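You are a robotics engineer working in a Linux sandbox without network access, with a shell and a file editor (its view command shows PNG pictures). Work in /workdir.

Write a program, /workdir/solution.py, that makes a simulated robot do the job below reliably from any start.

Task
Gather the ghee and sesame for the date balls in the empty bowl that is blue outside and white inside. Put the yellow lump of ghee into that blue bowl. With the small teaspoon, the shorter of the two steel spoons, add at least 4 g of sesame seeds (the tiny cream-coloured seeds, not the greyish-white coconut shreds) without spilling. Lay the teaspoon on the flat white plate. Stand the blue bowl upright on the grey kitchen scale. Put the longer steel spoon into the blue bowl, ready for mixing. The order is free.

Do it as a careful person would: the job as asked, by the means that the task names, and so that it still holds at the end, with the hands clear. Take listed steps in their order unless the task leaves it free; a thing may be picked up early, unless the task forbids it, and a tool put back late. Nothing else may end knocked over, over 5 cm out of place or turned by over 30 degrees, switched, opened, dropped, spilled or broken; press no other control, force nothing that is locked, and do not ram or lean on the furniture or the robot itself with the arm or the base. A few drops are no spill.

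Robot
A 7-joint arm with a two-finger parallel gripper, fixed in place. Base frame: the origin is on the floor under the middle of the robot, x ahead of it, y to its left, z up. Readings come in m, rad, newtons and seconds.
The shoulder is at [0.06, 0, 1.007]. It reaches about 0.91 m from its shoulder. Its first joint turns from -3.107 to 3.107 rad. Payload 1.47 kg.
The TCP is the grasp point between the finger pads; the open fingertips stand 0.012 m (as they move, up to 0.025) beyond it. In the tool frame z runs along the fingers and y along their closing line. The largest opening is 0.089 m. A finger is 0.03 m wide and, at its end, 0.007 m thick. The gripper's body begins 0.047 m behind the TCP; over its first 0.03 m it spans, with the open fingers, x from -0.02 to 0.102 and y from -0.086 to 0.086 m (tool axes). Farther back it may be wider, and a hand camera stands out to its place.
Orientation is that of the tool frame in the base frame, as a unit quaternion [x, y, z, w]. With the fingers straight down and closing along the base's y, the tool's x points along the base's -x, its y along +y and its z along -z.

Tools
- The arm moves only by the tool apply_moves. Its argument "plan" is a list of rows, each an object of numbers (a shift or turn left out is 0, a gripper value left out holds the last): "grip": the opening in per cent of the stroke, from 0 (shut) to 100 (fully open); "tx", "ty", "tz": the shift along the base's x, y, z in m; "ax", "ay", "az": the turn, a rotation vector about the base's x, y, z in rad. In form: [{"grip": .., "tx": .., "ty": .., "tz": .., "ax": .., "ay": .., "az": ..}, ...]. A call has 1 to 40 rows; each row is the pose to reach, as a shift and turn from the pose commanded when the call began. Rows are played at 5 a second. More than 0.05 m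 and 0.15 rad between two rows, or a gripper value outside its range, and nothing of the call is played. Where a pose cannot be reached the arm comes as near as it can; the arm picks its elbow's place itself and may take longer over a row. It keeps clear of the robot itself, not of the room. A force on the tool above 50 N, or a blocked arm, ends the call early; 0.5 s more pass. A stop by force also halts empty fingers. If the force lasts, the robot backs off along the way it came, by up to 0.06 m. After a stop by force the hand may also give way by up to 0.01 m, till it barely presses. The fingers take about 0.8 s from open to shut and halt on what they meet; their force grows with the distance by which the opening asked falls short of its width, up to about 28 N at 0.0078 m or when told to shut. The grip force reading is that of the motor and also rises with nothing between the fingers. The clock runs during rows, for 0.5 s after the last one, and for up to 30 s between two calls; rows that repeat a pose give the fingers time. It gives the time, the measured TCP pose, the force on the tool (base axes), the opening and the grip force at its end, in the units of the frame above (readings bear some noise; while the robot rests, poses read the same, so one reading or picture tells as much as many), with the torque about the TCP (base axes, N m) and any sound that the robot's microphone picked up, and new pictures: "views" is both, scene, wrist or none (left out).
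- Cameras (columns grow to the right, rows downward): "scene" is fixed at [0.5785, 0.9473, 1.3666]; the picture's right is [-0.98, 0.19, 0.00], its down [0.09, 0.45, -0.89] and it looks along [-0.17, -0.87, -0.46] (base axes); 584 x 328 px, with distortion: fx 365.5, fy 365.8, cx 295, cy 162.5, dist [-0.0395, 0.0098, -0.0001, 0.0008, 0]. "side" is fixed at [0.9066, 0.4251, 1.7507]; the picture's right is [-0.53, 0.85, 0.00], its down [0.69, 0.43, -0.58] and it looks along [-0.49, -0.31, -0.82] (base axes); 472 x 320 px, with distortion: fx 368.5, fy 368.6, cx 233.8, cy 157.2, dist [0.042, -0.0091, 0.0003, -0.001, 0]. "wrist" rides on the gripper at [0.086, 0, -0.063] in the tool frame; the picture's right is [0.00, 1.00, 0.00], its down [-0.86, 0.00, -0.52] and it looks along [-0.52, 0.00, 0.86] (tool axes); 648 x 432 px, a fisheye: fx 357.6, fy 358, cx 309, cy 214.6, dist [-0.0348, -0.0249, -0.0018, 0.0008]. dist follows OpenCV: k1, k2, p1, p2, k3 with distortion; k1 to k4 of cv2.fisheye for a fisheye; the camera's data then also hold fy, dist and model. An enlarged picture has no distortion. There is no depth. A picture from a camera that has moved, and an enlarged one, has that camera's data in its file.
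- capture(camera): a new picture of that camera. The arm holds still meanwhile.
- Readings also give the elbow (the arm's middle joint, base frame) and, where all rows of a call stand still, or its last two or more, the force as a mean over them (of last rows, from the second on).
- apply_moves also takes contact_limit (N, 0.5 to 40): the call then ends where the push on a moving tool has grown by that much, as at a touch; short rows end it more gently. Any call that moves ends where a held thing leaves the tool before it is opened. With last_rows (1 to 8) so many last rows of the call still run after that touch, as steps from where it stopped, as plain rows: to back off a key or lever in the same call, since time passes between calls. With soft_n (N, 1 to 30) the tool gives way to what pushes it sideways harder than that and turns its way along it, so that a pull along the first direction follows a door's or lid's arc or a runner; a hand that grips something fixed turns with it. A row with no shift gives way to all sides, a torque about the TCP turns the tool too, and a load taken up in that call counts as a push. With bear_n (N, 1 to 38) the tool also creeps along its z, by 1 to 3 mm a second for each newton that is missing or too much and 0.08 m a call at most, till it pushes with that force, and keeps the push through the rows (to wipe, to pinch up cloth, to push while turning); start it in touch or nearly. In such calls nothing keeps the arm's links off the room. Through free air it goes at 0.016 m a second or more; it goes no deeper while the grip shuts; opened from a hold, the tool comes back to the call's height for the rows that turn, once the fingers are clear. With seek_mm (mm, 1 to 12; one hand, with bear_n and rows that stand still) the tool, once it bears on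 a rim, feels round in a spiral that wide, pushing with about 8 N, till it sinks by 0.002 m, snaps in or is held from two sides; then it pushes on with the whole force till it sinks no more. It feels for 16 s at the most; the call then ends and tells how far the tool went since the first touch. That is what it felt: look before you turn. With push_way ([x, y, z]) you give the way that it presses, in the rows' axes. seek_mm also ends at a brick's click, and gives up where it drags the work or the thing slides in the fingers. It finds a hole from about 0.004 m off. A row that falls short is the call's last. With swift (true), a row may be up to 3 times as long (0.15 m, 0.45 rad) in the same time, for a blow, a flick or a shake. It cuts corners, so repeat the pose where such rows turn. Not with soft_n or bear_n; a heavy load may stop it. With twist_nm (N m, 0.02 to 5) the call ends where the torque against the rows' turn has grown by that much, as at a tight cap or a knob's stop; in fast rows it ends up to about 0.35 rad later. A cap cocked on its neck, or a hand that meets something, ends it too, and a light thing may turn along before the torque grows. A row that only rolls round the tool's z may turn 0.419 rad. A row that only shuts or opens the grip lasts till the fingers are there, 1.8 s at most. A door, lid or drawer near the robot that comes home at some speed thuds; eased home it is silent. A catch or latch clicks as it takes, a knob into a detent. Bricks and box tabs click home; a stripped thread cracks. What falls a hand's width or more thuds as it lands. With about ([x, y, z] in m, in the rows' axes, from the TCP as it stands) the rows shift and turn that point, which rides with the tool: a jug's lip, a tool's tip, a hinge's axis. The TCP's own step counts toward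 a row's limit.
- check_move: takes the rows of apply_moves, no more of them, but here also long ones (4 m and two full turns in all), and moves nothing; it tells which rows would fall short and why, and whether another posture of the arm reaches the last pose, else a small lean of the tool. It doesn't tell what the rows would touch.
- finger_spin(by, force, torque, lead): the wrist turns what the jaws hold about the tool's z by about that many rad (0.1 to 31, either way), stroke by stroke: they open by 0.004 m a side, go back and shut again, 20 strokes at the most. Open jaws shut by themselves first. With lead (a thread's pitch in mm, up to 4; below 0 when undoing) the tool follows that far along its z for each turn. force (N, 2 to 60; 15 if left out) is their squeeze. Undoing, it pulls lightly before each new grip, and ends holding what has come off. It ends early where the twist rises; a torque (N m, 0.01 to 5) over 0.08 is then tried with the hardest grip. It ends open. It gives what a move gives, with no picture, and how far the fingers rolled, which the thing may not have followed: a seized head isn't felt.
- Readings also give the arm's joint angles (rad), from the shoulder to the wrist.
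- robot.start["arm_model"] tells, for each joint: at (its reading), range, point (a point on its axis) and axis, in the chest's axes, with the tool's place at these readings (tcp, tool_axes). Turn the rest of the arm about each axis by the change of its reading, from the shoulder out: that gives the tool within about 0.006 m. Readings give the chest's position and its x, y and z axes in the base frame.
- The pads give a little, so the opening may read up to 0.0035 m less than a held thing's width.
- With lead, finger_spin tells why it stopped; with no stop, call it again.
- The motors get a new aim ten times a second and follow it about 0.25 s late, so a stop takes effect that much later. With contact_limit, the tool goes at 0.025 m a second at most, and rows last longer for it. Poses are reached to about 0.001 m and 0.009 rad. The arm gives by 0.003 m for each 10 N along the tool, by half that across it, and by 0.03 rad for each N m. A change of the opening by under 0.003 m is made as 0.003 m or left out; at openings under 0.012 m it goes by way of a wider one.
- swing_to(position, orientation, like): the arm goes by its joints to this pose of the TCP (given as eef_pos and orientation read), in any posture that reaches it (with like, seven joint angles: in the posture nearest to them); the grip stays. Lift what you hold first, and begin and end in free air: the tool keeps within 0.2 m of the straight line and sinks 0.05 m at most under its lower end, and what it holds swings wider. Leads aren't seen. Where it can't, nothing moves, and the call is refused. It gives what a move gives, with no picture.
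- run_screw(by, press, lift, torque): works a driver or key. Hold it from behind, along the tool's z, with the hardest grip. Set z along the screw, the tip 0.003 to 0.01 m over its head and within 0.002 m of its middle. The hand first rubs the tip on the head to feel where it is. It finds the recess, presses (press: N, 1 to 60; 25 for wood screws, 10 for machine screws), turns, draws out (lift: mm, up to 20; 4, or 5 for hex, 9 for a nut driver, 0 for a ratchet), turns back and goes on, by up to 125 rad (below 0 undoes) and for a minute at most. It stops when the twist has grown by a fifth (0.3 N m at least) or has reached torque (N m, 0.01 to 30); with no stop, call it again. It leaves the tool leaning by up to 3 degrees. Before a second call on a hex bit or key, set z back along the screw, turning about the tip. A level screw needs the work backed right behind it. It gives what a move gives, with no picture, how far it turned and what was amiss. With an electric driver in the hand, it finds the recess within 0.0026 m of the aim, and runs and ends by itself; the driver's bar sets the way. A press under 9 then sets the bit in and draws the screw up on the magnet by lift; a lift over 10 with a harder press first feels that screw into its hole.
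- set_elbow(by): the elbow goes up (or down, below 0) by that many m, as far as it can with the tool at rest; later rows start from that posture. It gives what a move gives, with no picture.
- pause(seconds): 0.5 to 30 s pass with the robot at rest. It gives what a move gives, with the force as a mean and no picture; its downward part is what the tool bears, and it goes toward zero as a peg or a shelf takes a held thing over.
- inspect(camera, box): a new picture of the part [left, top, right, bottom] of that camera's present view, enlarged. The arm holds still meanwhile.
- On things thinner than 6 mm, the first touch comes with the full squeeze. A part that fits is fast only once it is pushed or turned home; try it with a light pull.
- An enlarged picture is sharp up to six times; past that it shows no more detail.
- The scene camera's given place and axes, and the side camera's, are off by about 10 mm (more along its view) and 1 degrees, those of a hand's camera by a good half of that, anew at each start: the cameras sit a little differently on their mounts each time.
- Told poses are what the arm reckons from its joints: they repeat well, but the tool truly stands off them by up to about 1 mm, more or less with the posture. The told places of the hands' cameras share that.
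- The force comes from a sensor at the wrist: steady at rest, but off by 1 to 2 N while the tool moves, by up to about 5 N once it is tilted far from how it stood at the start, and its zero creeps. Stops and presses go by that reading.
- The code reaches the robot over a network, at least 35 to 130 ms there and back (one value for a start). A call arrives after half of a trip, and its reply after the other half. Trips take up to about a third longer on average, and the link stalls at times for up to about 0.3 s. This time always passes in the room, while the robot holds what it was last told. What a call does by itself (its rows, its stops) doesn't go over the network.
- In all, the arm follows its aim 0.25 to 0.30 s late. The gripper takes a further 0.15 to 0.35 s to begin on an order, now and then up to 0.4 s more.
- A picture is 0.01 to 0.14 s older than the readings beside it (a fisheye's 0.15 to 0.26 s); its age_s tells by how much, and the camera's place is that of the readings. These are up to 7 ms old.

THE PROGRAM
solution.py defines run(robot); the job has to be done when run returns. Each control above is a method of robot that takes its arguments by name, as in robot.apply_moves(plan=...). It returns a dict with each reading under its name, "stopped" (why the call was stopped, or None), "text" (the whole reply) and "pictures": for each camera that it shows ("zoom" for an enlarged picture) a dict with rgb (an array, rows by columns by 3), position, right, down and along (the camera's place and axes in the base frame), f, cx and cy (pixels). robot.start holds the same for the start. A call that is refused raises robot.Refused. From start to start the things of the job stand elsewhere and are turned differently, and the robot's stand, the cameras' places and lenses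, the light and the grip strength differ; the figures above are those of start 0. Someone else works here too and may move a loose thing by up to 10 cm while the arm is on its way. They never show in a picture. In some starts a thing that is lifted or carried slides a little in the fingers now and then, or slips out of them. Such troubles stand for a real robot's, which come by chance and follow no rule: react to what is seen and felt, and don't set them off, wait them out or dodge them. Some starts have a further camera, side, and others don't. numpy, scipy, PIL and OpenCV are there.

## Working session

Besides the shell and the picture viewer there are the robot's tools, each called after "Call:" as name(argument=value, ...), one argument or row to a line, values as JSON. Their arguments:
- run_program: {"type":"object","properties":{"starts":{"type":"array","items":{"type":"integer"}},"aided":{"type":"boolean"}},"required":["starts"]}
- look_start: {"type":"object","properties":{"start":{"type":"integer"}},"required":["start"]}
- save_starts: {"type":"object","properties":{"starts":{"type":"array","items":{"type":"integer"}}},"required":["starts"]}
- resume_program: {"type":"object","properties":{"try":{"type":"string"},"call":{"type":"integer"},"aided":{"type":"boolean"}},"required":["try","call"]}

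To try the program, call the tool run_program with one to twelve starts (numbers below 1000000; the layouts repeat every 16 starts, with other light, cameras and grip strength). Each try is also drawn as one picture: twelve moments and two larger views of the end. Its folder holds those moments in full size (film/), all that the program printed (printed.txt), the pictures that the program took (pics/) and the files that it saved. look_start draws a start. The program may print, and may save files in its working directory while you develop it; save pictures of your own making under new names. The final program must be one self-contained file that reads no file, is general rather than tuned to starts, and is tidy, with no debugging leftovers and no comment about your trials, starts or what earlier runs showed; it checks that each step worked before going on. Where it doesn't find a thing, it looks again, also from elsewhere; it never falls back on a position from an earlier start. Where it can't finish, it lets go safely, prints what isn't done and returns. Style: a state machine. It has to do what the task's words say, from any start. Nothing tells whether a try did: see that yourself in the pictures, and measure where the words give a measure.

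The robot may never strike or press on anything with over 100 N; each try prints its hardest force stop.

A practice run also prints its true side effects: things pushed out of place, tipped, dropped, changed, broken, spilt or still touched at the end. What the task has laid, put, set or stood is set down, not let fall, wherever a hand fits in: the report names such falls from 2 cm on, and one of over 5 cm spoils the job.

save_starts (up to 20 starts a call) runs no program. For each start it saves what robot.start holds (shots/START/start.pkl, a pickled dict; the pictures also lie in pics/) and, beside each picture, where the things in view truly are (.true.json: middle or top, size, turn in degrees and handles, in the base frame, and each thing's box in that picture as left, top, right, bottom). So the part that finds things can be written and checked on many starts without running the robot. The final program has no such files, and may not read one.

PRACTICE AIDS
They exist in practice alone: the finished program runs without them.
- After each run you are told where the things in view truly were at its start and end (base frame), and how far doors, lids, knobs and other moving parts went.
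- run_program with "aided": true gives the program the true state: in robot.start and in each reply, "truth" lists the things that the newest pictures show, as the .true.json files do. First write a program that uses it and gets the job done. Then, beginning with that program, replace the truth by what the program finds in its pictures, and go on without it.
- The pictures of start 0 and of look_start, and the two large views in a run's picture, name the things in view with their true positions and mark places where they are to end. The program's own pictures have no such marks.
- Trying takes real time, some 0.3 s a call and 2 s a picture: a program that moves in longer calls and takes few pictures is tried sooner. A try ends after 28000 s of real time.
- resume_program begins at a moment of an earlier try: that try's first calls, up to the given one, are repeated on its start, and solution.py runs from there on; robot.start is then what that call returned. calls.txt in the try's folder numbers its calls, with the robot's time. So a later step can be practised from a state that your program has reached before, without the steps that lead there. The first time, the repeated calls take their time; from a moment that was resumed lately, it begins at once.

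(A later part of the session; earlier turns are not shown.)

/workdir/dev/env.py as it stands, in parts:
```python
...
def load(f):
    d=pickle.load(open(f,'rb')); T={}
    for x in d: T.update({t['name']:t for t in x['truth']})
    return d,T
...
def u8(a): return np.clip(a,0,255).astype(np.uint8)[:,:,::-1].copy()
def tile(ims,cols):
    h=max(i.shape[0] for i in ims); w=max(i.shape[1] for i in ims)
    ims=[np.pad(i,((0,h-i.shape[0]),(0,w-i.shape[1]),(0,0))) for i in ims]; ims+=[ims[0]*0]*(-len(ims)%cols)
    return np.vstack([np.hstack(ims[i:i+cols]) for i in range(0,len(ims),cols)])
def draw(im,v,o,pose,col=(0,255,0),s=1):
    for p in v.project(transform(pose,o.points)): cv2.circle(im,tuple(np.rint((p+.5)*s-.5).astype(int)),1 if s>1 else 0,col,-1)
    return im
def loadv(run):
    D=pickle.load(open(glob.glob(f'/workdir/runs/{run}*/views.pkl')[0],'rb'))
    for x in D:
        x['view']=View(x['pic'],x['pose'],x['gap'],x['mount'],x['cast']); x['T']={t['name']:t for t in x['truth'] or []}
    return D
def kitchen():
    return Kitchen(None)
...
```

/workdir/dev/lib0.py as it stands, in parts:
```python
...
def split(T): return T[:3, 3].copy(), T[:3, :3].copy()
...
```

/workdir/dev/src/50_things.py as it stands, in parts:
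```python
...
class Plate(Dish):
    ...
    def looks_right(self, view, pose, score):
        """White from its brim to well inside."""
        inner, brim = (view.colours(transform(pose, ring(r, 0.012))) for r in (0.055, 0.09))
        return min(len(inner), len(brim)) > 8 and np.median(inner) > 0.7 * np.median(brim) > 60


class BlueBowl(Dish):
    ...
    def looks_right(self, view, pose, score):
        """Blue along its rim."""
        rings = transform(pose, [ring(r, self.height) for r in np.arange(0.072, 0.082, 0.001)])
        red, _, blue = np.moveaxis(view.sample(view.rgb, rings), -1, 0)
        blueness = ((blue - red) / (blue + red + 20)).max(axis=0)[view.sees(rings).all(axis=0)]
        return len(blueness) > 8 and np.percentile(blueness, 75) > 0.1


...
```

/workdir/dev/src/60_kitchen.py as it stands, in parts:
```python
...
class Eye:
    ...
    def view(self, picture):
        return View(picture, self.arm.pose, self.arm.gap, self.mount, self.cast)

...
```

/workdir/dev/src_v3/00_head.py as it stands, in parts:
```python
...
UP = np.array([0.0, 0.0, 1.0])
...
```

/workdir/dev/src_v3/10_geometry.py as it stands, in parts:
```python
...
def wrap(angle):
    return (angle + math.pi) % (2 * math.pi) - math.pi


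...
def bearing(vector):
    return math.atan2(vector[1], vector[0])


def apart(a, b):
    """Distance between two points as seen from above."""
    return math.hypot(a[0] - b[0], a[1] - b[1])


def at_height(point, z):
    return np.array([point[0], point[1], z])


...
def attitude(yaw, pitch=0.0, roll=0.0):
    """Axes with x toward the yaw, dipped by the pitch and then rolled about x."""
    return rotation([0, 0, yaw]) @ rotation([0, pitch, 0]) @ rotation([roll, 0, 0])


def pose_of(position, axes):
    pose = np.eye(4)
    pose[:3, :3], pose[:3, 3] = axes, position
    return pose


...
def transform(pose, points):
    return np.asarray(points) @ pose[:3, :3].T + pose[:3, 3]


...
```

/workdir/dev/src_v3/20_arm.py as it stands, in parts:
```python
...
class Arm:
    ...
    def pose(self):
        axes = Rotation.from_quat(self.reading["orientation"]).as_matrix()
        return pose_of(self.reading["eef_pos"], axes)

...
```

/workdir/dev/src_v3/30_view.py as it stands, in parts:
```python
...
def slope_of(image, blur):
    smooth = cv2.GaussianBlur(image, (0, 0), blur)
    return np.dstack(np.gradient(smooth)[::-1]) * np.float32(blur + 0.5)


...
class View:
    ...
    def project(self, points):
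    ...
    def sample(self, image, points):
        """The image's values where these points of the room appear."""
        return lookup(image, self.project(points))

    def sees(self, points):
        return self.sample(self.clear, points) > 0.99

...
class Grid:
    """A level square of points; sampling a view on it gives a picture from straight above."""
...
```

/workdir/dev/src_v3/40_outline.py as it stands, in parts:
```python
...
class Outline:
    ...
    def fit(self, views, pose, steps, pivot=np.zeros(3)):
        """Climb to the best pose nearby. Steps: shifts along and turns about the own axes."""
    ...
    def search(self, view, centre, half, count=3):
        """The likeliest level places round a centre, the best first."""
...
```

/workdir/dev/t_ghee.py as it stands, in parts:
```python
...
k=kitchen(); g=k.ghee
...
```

View /workdir/v/m.jpg

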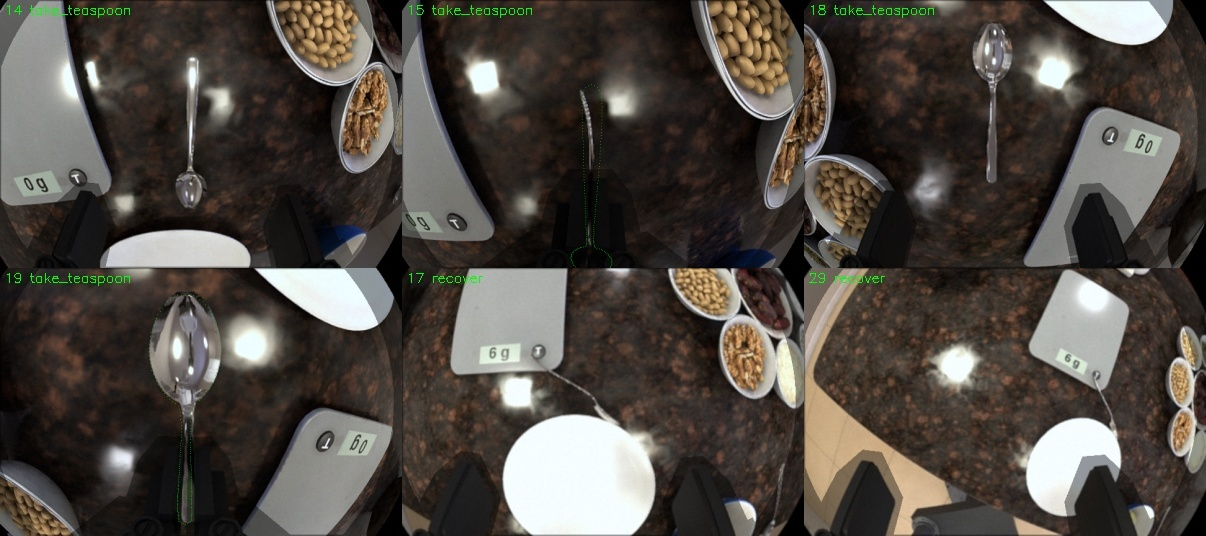

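```bash
cd /workdir; grep -n "" runs/019_start115/log.txt | sed -n '/pic 29/,$p' | cut -c1-170 | head -52
```

```text
226:   pic 29 capture
227:   track True 0.61 moved [0.001, -0.0, 0.002] [0.0, 0.008, -0.0] angles [-0.009, 0.186, -0.123] err [0.001, 0.0, 0.001] yaw 144/144.0 tilt 0/10
228:   sight plate (0.87, [0.284, 0.283, 0.9]) err [0.001, 0.0, 0.0] yaw 0/-45.0 tilt 0/0
229:   apply_moves 5 t 320.3 p [0.296, 0.27, 0.954] F [0.1, 0.4, 0.4] gap 0.0076 gf 28.6 q7 -1.981 q3 0.255 
230:   apply_moves 12 t 322.9 p [0.296, 0.27, 0.936] F [-0.1, 0.3, 0.9] gap 0.0076 gf 27.7 q7 -1.988 q3 0.258 stopped in row 10: the force on the tool changed by as much 
231:   apply_moves 2 t 324.5 p [0.297, 0.27, 0.936] F [0.8, 1.2, 2.0] gap 0.0228 gf 0.0 q7 -1.988 q3 0.258 
232:   apply_moves 7 t 326.5 p [0.302, 0.257, 0.994] F [0.2, 0.6, 0.5] gap 0.0232 gf 0.2 q7 -1.976 q3 0.206 
233:   apply_moves 5 t 328.1 p [0.301, 0.257, 1.09] F [0.0, 0.3, 0.4] gap 0.0232 gf 0.2 q7 -1.915 q3 0.169 
234:   swing_to 0 t 331.2 p [0.227, 0.213, 1.12] F [0.1, 0.3, 0.6] gap 0.0232 gf 0.1 q7 0.012 q3 -0.003 
235:   apply_moves 4 t 333.4 p [0.228, 0.213, 1.12] F [0.2, 0.2, 0.5] gap 0.0888 gf 0.0 q7 0.01 q3 -0.003 
236:   pic 30 capture
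237:   sight teaspoon (0.67, [0.284, 0.282, 0.905]) err [0.001, -0.0, -0.001] yaw 144/144.0 tilt 14/18
238:   sight plate (0.77, [0.283, 0.283, 0.9]) err [0.0, -0.0, 0.0] yaw 0/-45.0 tilt 0/0
239:take_bowl 333.4
240:   swing_to 0 t 336.4 p [0.322, 0.07, 1.09] F [0.4, 0.1, 0.7] gap 0.0888 gf 0.0 q7 -1.56 q3 -0.014 
241:   apply_moves 5 t 338.0 p [0.322, 0.07, 1.045] F [0.3, 0.0, 0.6] gap 0.0888 gf 0.1 q7 -1.552 q3 -0.014 
242:   pic 31 capture
243:   sight blue bowl (0.81, [0.417, 0.095, 0.9]) err [0.001, -0.0, 0.0] yaw 0/11.0 tilt 0/0
244:   apply_moves 2 t 340.2 p [0.322, 0.07, 1.045] F [0.2, 0.1, 0.7] gap 0.03 gf 0.1 q7 -1.552 q3 -0.014 
245:   apply_moves 4 t 341.6 p [0.328, 0.071, 1.026] F [0.2, 0.2, 0.9] gap 0.03 gf 0.1 q7 -1.55 q3 -0.017 
246:   apply_moves 15 t 345.2 p [0.347, 0.075, 0.964] F [0.0, 0.1, 0.6] gap 0.03 gf 0.0 q7 -1.539 q3 -0.024 
247:   apply_moves 2 t 346.9 p [0.347, 0.076, 0.964] F [-0.8, 0.5, 0.7] gap 0.0124 gf 27.8 q7 -1.541 q3 -0.024 
248:   apply_moves 6 t 348.7 p [0.347, 0.076, 0.992] F [0.2, 0.2, -3.2] gap 0.0124 gf 28.2 q7 -1.538 q3 -0.024 
249:put_bowl 348.7
250:   apply_moves 23 t 354.3 p [0.351, 0.496, 1.006] F [0.3, 0.4, -3.0] gap 0.012 gf 28.2 q7 -1.497 q3 0.408 
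251:   pic 32 capture
252:   sight scale (0.82, [0.379, 0.55, 0.9]) err [0.001, 0.002, 0.0] yaw 49/-41.0 tilt 0/0
253:   apply_moves 13 t 356.8 p [0.352, 0.498, 0.991] F [0.4, -0.3, -1.3] gap 0.012 gf 28.0 q7 -1.491 q3 0.408 stopped in row 9: the force on the tool changed by as much 
254:   apply_moves 2 t 358.3 p [0.352, 0.498, 0.992] F [0.2, 0.1, 0.3] gap 0.0276 gf 0.1 q7 -1.489 q3 0.408 
255:   apply_moves 7 t 360.3 p [0.342, 0.482, 1.049] F [0.4, 0.2, 0.6] gap 0.0276 gf 0.1 q7 -1.529 q3 0.415 
256:   apply_moves 4 t 361.7 p [0.342, 0.482, 1.09] F [0.4, 0.0, 0.6] gap 0.0276 gf 0.1 q7 -1.534 q3 0.417 
257:   swing_to 0 t 364.3 p [0.333, 0.472, 1.121] F [0.2, 0.2, 0.4] gap 0.0276 gf 0.0 q7 -0.009 q3 0.094 
258:   apply_moves 4 t 366.2 p [0.333, 0.472, 1.121] F [0.3, 0.0, 0.3] gap 0.0884 gf 0.1 q7 -0.019 q3 0.093 
259:   pic 33 capture
260:   sight blue bowl (0.79, [0.401, 0.554, 0.918]) err [0.001, 0.0, 0.0] yaw 0/47.0 tilt 0/0
261:   sight scale (0.63, [0.379, 0.549, 0.9]) err [0.001, 0.001, 0.0] yaw 49/-41.0 tilt 0/0
262:   pic 34 capture
263:   sight ghee (np.float64(0.83), [0.406, 0.567, 0.927]) err [-0.003, 0.001, 0.002] yaw 0/None tilt 0/None
264:take_long_spoon 366.2
265:   swing_to 0 t 368.9 p [0.639, -0.044, 1.09] F [0.3, 0.1, 0.2] gap 0.0884 gf 0.1 q7 -1.201 q3 -0.005 
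266:   apply_moves 6 t 370.8 p [0.639, -0.043, 1.01] F [0.4, 0.1, 0.4] gap 0.0884 gf 0.2 q7 -1.19 q3 -0.002 
267:   pic 35 capture
268:   sight long spoon (0.74, [0.64, -0.043, 0.9]) err [0.0, 0.001, 0.0] yaw -117/-117.0 tilt 0/0
269:   apply_moves 2 t 373.1 p [0.639, -0.043, 1.01] F [0.4, 0.1, 0.3] gap 0.0224 gf 0.0 q7 -1.19 q3 -0.002 
270:   apply_moves 4 t 374.5 p [0.641, -0.043, 0.994] F [0.3, 0.1, 0.8] gap 0.0224 gf 0.0 q7 -1.182 q3 -0.003 
271:   apply_moves 15 t 378.2 p [0.64, -0.043, 0.93] F [0.2, 0.0, 0.6] gap 0.0224 gf 0.0 q7 -1.18 q3 0.0 
272:   apply_moves 2 t 379.6 p [0.64, -0.043, 0.93] F [0.3, 0.0, 0.5] gap 0.0144 gf 0.1 q7 -1.18 q3 0.0 
273:   apply_moves 3 t 380.8 p [0.64, -0.043, 0.928] F [0.2, -0.1, 0.6] gap 0.0144 gf 0.1 q7 -1.18 q3 0.0 
274:   apply_moves 2 t 382.2 p [0.64, -0.043, 0.928] F [0.3, 0.1, 0.8] gap 0.008 gf 27.6 q7 -1.18 q3 0.0 
275:   apply_moves 6 t 384.1 p [0.64, -0.043, 0.956] F [0.2, 0.5, 0.1] gap 0.008 gf 27.8 q7 -1.18 q3 0.0 
276:   pic 36 capture
277:   track True 0.7 moved [-0.0, -0.002, -0.0] [-0.0, -0.013, -0.005] angles [-3.133, 0.013, -0.003] err [0.0, 0.002, 0.0] yaw -117/-117.0 tilt 1/2
```

```bash
cd /workdir; python - <<'EOF'
exec(open('/workdir/dev/env.py').read())
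D=loadv('019_start115')
for i,x in enumerate(D):
    t=x['T'].get('side plate')
    if t and i>29: print(i,x['tag'],t['centre'],t['yaw'],end=' | ')
print()
for r in sorted(glob.glob('runs/01[4569]_start*/views.pkl')):
    D=pickle.load(open(r,'rb'))
    for x in D:
        if x['load']=='blue bowl':
            t=[t for t in x['truth'] if t['name']=='cereal bowl']
            if t: P=x['pose']@x['seat']; print(r[5:17],x['tag'],'tilt',t[0]['tilt'],'foot',t[0]['foot_top_z'][0],'believed',round(P[2,3],3),np.round(np.array(t[0]['centre'])-transform(P,[0,0,.034]),3),x['gap'])
EOF
grep -n "" runs/019_start115/log.txt | sed -n '278,290p' | cut -c1-170
```

```text
30 lay_teaspoon [0.283, 0.283, 0.91] -45.0 | 31 take_bowl [0.283, 0.283, 0.91] -45.0 | 32 put_bowl [0.251, 0.31, 0.91] -12.0 | 33 put_bowl [0.251, 0.31, 0.91] -12.0 | 34 put_bowl [0.251, 0.31, 0.91] -12.0 | 35 take_long_spoon [0.251, 0.31, 0.91] -12.0 | 36 take_long_spoon [0.251, 0.31, 0.91] -12.0 | 37 put_long_spoon [0.251, 0.31, 0.91] -12.0 | 38 put_long_spoon [0.251, 0.31, 0.91] -12.0 | 39 review [0.251, 0.31, 0.91] -12.0 | 40 review [0.251, 0.31, 0.91] -12.0 | 41 review [0.251, 0.31, 0.91] -12.0 | 
014_start105 put_bowl tilt 2 foot 0.939 believed 0.943 [-0.     0.001 -0.001] 0.0115
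014_start107 put_bowl tilt 1 foot 0.941 believed 0.942 [ 0.001  0.001 -0.   ] 0.0123
014_start114 put_bowl tilt 1 foot 0.94 believed 0.943 [-0.001  0.002 -0.001] 0.012
014_start20/ put_bowl tilt 2 foot 0.939 believed 0.943 [ 0.001  0.001 -0.001] 0.0121
015_start105 put_bowl tilt 1 foot 0.937 believed 0.944 [ 0.002  0.002 -0.005] 0.0115
015_start108 put_bowl tilt 2 foot 0.936 believed 0.942 [-0.001  0.004 -0.003] 0.0125
015_start109 put_bowl tilt 2 foot 0.939 believed 0.944 [ 0.001  0.001 -0.002] 0.012
015_start111 put_bowl tilt 1 foot 0.942 believed 0.943 [0.002 0.001 0.   ] 0.0124
015_start112 put_bowl tilt 1 foot 0.94 believed 0.944 [ 0.     0.003 -0.003] 0.012
015_start114 put_bowl tilt 2 foot 0.938 believed 0.943 [-0.002  0.002 -0.001] 0.012
016_start105 put_bowl tilt 1 foot 0.94 believed 0.944 [-0.     0.    -0.002] 0.0115
016_start106 put_bowl tilt 1 foot 0.941 believed 0.943 [ 0.001  0.002 -0.001] 0.0128
016_start109 put_bowl tilt 1 foot 0.939 believed 0.943 [ 0.001  0.001 -0.001] 0.0115
016_start110 put_bowl tilt 1 foot 0.941 believed 0.943 [ 0.001  0.001 -0.   ] 0.0122
016_start113 put_bowl tilt 1 foot 0.94 believed 0.942 [0.002 0.001 0.   ] 0.0124
016_start114 put_bowl tilt 2 foot 0.939 believed 0.943 [-0.001  0.003 -0.001] 0.012
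016_start114 put_bowl tilt 2 foot 0.938 believed 0.942 [-0.     0.002 -0.002] 0.012
019_start105 put_bowl tilt 1 foot 0.937 believed 0.944 [ 0.001  0.001 -0.005] 0.0115
019_start110 put_bowl tilt 1 foot 0.941 believed 0.942 [0.001 0.002 0.   ] 0.0122
019_start115 put_bowl tilt 9 foot 0.925 believed 0.943 [ 0.007 -0.002 -0.005] 0.012
019_start117 put_bowl tilt 1 foot 0.941 believed 0.943 [-0.001  0.002  0.   ] 0.0128
019_start119 put_bowl tilt 1 foot 0.94 believed 0.942 [-0.     0.002  0.   ] 0.0125
278:put_long_spoon 384.1
279:   apply_moves 34 t 392.4 p [0.42, 0.584, 1.073] F [-0.1, 0.0, 0.1] gap 0.008 gf 27.6 q7 0.154 q3 0.524 
280:   pic 37 capture
281:   track True 0.75 moved [-0.001, 0.0, -0.0] [-0.0, -0.004, 0.001] angles [-3.134, 0.017, -0.003] err [-0.0, 0.002, 0.002] yaw -122/-121.0 tilt 27/28
282:   sight blue bowl (0.77, [0.4, 0.554, 0.918]) err [-0.0, -0.0, 0.0] yaw 0/47.0 tilt 0/0
283:   apply_moves 9 t 395.5 p [0.418, 0.583, 1.012] F [0.7, 0.3, 0.3] gap 0.008 gf 28.1 q7 0.188 q3 0.501 
284:   apply_moves 10 t 398.0 p [0.419, 0.583, 0.994] F [0.2, 0.2, 0.1] gap 0.008 gf 27.7 q7 0.201 q3 0.49 stopped in row 9: the force on the tool changed by as much as w
285:   apply_moves 2 t 399.5 p [0.419, 0.583, 0.994] F [0.1, 0.1, 0.5] gap 0.0196 gf 0.0 q7 0.199 q3 0.49 
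286:   apply_moves 7 t 401.5 p [0.404, 0.559, 1.047] F [0.4, 0.3, 0.2] gap 0.0196 gf 0.0 q7 0.14 q3 0.539 
287:   apply_moves 4 t 402.9 p [0.404, 0.559, 1.09] F [0.1, 0.2, 0.0] gap 0.0196 gf 0.1 q7 0.119 q3 0.55 
288:   swing_to 0 t 404.3 p [0.378, 0.52, 1.149] F [0.3, -0.2, 0.7] gap 0.0196 gf 0.0 q7 0.007 q3 0.063 
289:   apply_moves 4 t 406.8 p [0.378, 0.52, 1.149] F [0.0, 0.0, 0.8] gap 0.0888 gf 0.0 q7 0.005 q3 0.065 
290:   pic 38 capture
```

```bash
cd /workdir; python - <<'EOF'
exec(open('/workdir/dev/env.py').read())
D=loadv('019_start119'); k=kitchen(); sp=k.teaspoon; ims=[]
for i in (13,26,27,28,29):
    x=D[i]; v=x['view']; t=x['T']['teaspoon']; P=pose_of(at_height(t['centre'],.905),attitude(math.radians(t['yaw'])))
    f=sp.outline.fit([v],P,sp.outline.steps); S=sp.outline.search(v,at_height(t['centre'],.905),.13)
    print(i,round(f.score,2),f.pose[:3,3]-P[:3,3],[(round(s.score,2),round(apart(s.pose[:3,3],P[:3,3]),3),round(wrap(bearing(s.pose[:3,0])-bearing(P[:3,0])),1)) for s in S],sp.looks_right(v,*f))
    im=cv2.resize(u8(v.rgb),None,fx=3,fy=3,interpolation=cv2.INTER_CUBIC); draw(im,v,sp.outline,f.pose,s=3); c=(v.project(P[:3,3])*3).astype(int); ims.append(im[max(c[1]-130,0):c[1]+130,c[0]-280:c[0]+280])
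cv2.imwrite('v/m.jpg',tile(ims[:4],2))
EOF
```

```text
13 0.58 [-0.0004  0.0006  0.001 ] [(0.58, 0.001, -0.0), (0.37, 0.101, 2.9), (0.32, 0.098, -0.5)] True
26 0.61 [-0.0029 -0.0006  0.0045] [(0.31, 0.1, 2.7), (0.31, 0.096, -1.3), (0.29, 0.095, 1.3)] True
27 0.56 [-0.002  -0.0006  0.0029] [(0.3, 0.106, 2.1), (0.3, 0.102, 0.1), (0.27, 0.102, -3.1)] True
28 0.52 [-0.0017 -0.0001  0.005 ] [(0.4, 0.097, 0.2), (0.33, 0.099, 3.1), (0.32, 0.104, 2.1)] True
29 0.52 [-0.0018  0.0001  0.0053] [(0.41, 0.097, 1.3), (0.34, 0.104, 2.1), (0.33, 0.1, 3.1)] True
```

View /workdir/v/m.jpg

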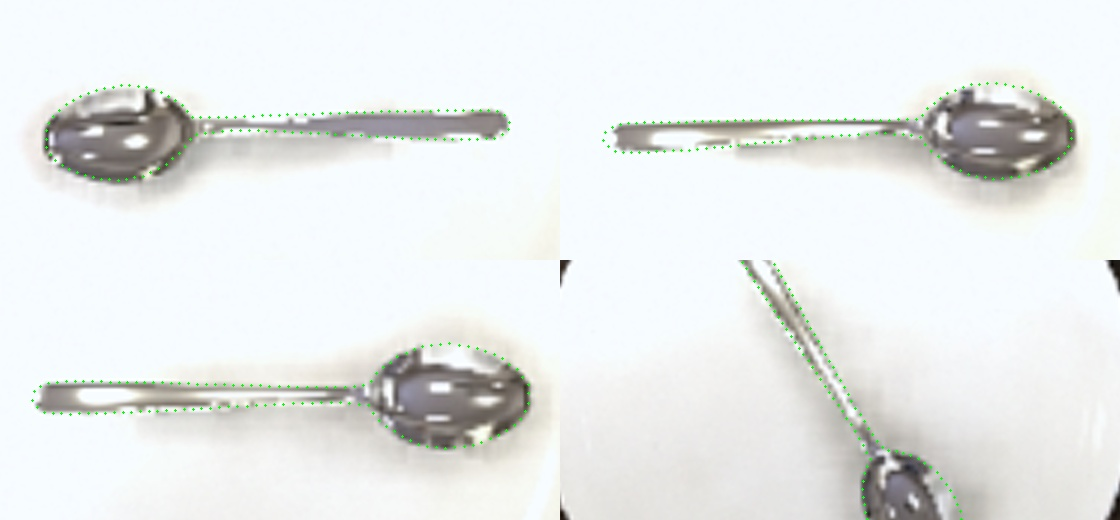

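```bash
cd /workdir; cat > dev/t_search.py <<'EOF'
exec(open('/workdir/dev/env.py').read())
k=kitchen()
def peaks(o,view,centre,half,blur=1.0):
    step,size=0.002,np.abs(o.points[:,:2]).max()
    grid=Grid(centre+o.middle,half+size,step)
    slope=slope_of(view.sample(view.shade,grid.points),blur).view(np.complex64)[...,0]
    seen=view.sees(grid.points); shape=(cv2.getOptimalDFTSize(len(slope)),)*2; n=len(slope)
    f=slope/(np.abs(slope)+.03)*seen; f8=slope/(np.abs(slope)+.08)*seen
    S=[fft2(f**2,shape),fft2(f8,shape)]
    places=(o.points[:,0]+1j*o.points[:,1])/step; inward=1j*((o.ahead-o.points)@[1,1j,0])/.001
    B=np.full((4,n,n),-9e9); Y=np.zeros((4,n,n))
    for yaw in np.linspace(0,2*math.pi,90,endpoint=False):
        c=places*np.exp(1j*yaw); M=[]
        for p,s in zip((2,1),S):
            st=np.zeros(shape,np.complex64); np.add.at(st,(np.rint(c.imag).astype(int),np.rint(c.real).astype(int)),(inward*np.exp(1j*yaw))**p)
            M.append(ifft2(s*fft2(st).conj()).real[:n,:n])
        m=np.array([M[0],abs(M[1]),M[0]+abs(M[1]),M[0]+2*abs(M[1])]); Y[m>B]=yaw; B=np.maximum(B,m)
    B[:,np.abs(grid.points-centre)[...,:2].max(axis=2)>half]=-9e9; out=[]
    for b,y in zip(B,Y):
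        L=[]
        for _ in range(6):
            cell=np.unravel_index(b.argmax(),b.shape); L.append((grid.points[cell],y[cell])); b[np.linalg.norm(grid.points-grid.points[cell],axis=2)<.3*size]=-9e9
        out.append(L)
    return out
R=[]; rng=np.random.default_rng(0)
for r in sorted(glob.glob('runs/01[4569]_start*/views.pkl')):
    D=loadv(r.split('/')[1]); n=0
    for i in rng.permutation(len(D)):
        x=D[i]
        if x['kind']!='capture' or x['load'] or i<6: continue
        for sp,name in ((k.teaspoon,'teaspoon'),(k.long_spoon,'spoon')):
            t=x['T'].get(name)
            if not t or t['tilt']>20 or t['centre'][2]>.916 or n>=8: continue
            z=.905 if t['centre'][2]>.9115 else .9; P=pose_of(at_height(t['centre'],z),attitude(math.radians(t['yaw']))); v=x['view']
            if v.sees(transform(P,sp.outline.points)).mean()<.85 or apart(P[:3,3],v.pose[:3,3])>.2: continue
            c=P[:3,3]+np.r_[rng.uniform(-.05,.05,2),0]; n+=1
            R.append([z>.9]+[next((j for j,(p,y) in enumerate(L) if apart(p,P[:3,3])<.006 and abs(wrap(y-bearing(P[:3,0])))<.15),9) for L in peaks(sp.outline,v,c,.13)])
R=np.array(R)
for on in (0,1):
    A=R[R[:,0]==on][:,1:]; print('plate' if on else 'counter',len(A),'top1',(A==0).mean(0),'top3',(A<3).mean(0))
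EOF
time python dev/t_search.py
```

```text
counter 58 top1 [0.8621 0.9138 0.8793 0.8793] top3 [0.8621 0.9138 0.8966 0.8793]
plate 89 top1 [0.6742 0.7865 0.7978 0.8202] top3 [0.7303 0.8315 0.8764 0.8876]
real	0m36.460s
user	0m33.632s
sys	0m2.799s
```

```bash
cd /workdir; python - <<'EOF'
s=open('dev/t_search.py').read()
s=s.replace("def peaks(o,view,centre,half,blur=1.0):\n    step,size=0.002,","def peaks(o,view,centre,half,blur=1.0,step=.002,turns=90):\n    size=").replace("2*math.pi,90,","2*math.pi,turns,")
s=s.replace("for L in peaks(sp.outline,v,c,.13)])","for L in [peaks(sp.outline,v,c,.13,*a)[3] for a in ((1,.002,90),(.6,.002,90),(.6,.002,180),(.8,.0014,150))]])\n            if min(R[-1][1:])>2: print(r[5:17],i,name,t['tilt'],t['centre'],round(sp.outline.fit([v],P,sp.outline.steps).score,2),R[-1])")
open('dev/t_search.py','w').write(s)
EOF
time python dev/t_search.py
```

```text
016_start105 73 teaspoon 0 [0.248, 0.344, 0.913] 0.45 [True, 9, 9, 9, 9]
016_start105 45 teaspoon 18 [0.32, 0.321, 0.913] 0.51 [True, 9, 9, 9, 9]
016_start105 81 teaspoon 0 [0.248, 0.344, 0.913] 0.52 [True, 9, 9, 9, 3]
016_start114 43 teaspoon 19 [0.329, 0.307, 0.916] 0.47 [True, 9, 9, 9, 9]
counter 58 top1 [0.8793 0.8966 0.9138 0.9483] top3 [0.8793 0.9483 0.931  0.9828]
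plate 89 top1 [0.8202 0.7528 0.7753 0.809 ] top3 [0.8876 0.8652 0.8989 0.9213]
real	2m31.655s
user	2m29.181s
sys	0m2.298s
```

```bash
cd /workdir; python - <<'EOF'
s=open('dev/t_search.py').read()
s=s.replace("((1,.002,90),(.6,.002,90),(.6,.002,180),(.8,.0014,150))","((1,.002,90),(.7,.002,90),(.7,.002,120),(.8,.0016,120))")
s=s.replace("; n+=1\n","""; n+=1
            for th,nm,h in ((k.plate,'side plate',.01),(k.scale,'kitchen scale',.009),(k.bowl,'cereal bowl',.034),(k.sesame,'sesame bowl',.025)):
                u=x['T'].get(nm)
                if u: cv2.polylines(v.clear,[v.project(transform(pose_of(np.array(u['centre'])-h*UP,attitude(math.radians(u['yaw']+90))),th.outline.points)).astype(np.int32)],True,0,9)
""")
open('dev/t_search.py','w').write(s)
EOF
time python dev/t_search.py
```

```text
016_start105 45 teaspoon 18 [0.32, 0.321, 0.913] 0.51 [True, 9, 9, 9, 9]
016_start114 61 spoon 0 [0.55, -0.009, 0.909] 0.63 [False, 9, 9, 9, 9]
016_start114 43 teaspoon 19 [0.329, 0.307, 0.916] 0.47 [True, 9, 9, 9, 9]
counter 58 top1 [0.8793 0.8966 0.9138 0.8966] top3 [0.8793 0.9138 0.931  0.9138]
plate 89 top1 [0.8427 0.8315 0.8427 0.8764] top3 [0.9326 0.9213 0.9326 0.9551]
real	2m2.386s
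user	1m58.901s
sys	0m2.612s
```

```bash
cd /workdir; python - <<'EOF'
s=open('dev/t_search.py').read(); exec(s[:s.index('R=[]')]); ims=[]
for run,i,name,sp in (('016_start114',61,'spoon',k.long_spoon),('016_start114',43,'teaspoon',k.teaspoon),('016_start105',45,'teaspoon',k.teaspoon)):
    x=loadv(run)[i]; v=x['view']; t=x['T'][name]; z=.905 if t['centre'][2]>.9115 else .9; P=pose_of(at_height(t['centre'],z),attitude(math.radians(t['yaw'])))
    L=peaks(sp.outline,v,P[:3,3],.13,.7,.002,120)[3]; print([(np.round(p-P[:3,3],3)[:2].tolist(),round(wrap(y-bearing(P[:3,0])),2)) for p,y in L[:4]])
    im=u8(v.rgb); draw(im,v,sp.outline,pose_of(L[0][0]-sp.outline.middle,attitude(L[0][1])),(0,0,255)); ims.append(im[:,130:500])
cv2.imwrite('v/m.jpg',tile(ims,3))
EOF
```

```text
[([-0.002, -0.004], np.float64(0.03)), ([-0.024, -0.03], np.float64(-0.02)), ([0.024, 0.034], np.float64(-3.11)), ([0.026, 0.082], np.float64(-1.48))]
[([0.006, -0.004], np.float64(-0.07)), ([0.04, -0.03], np.float64(3.12)), ([0.088, 0.052], np.float64(2.6)), ([0.022, -0.018], np.float64(-0.02))]
[([0.006, -0.004], np.float64(-0.02)), ([0.094, 0.048], np.float64(-0.49)), ([0.096, 0.13], np.float64(1.45)), ([-0.088, -0.064], np.float64(2.65))]
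```

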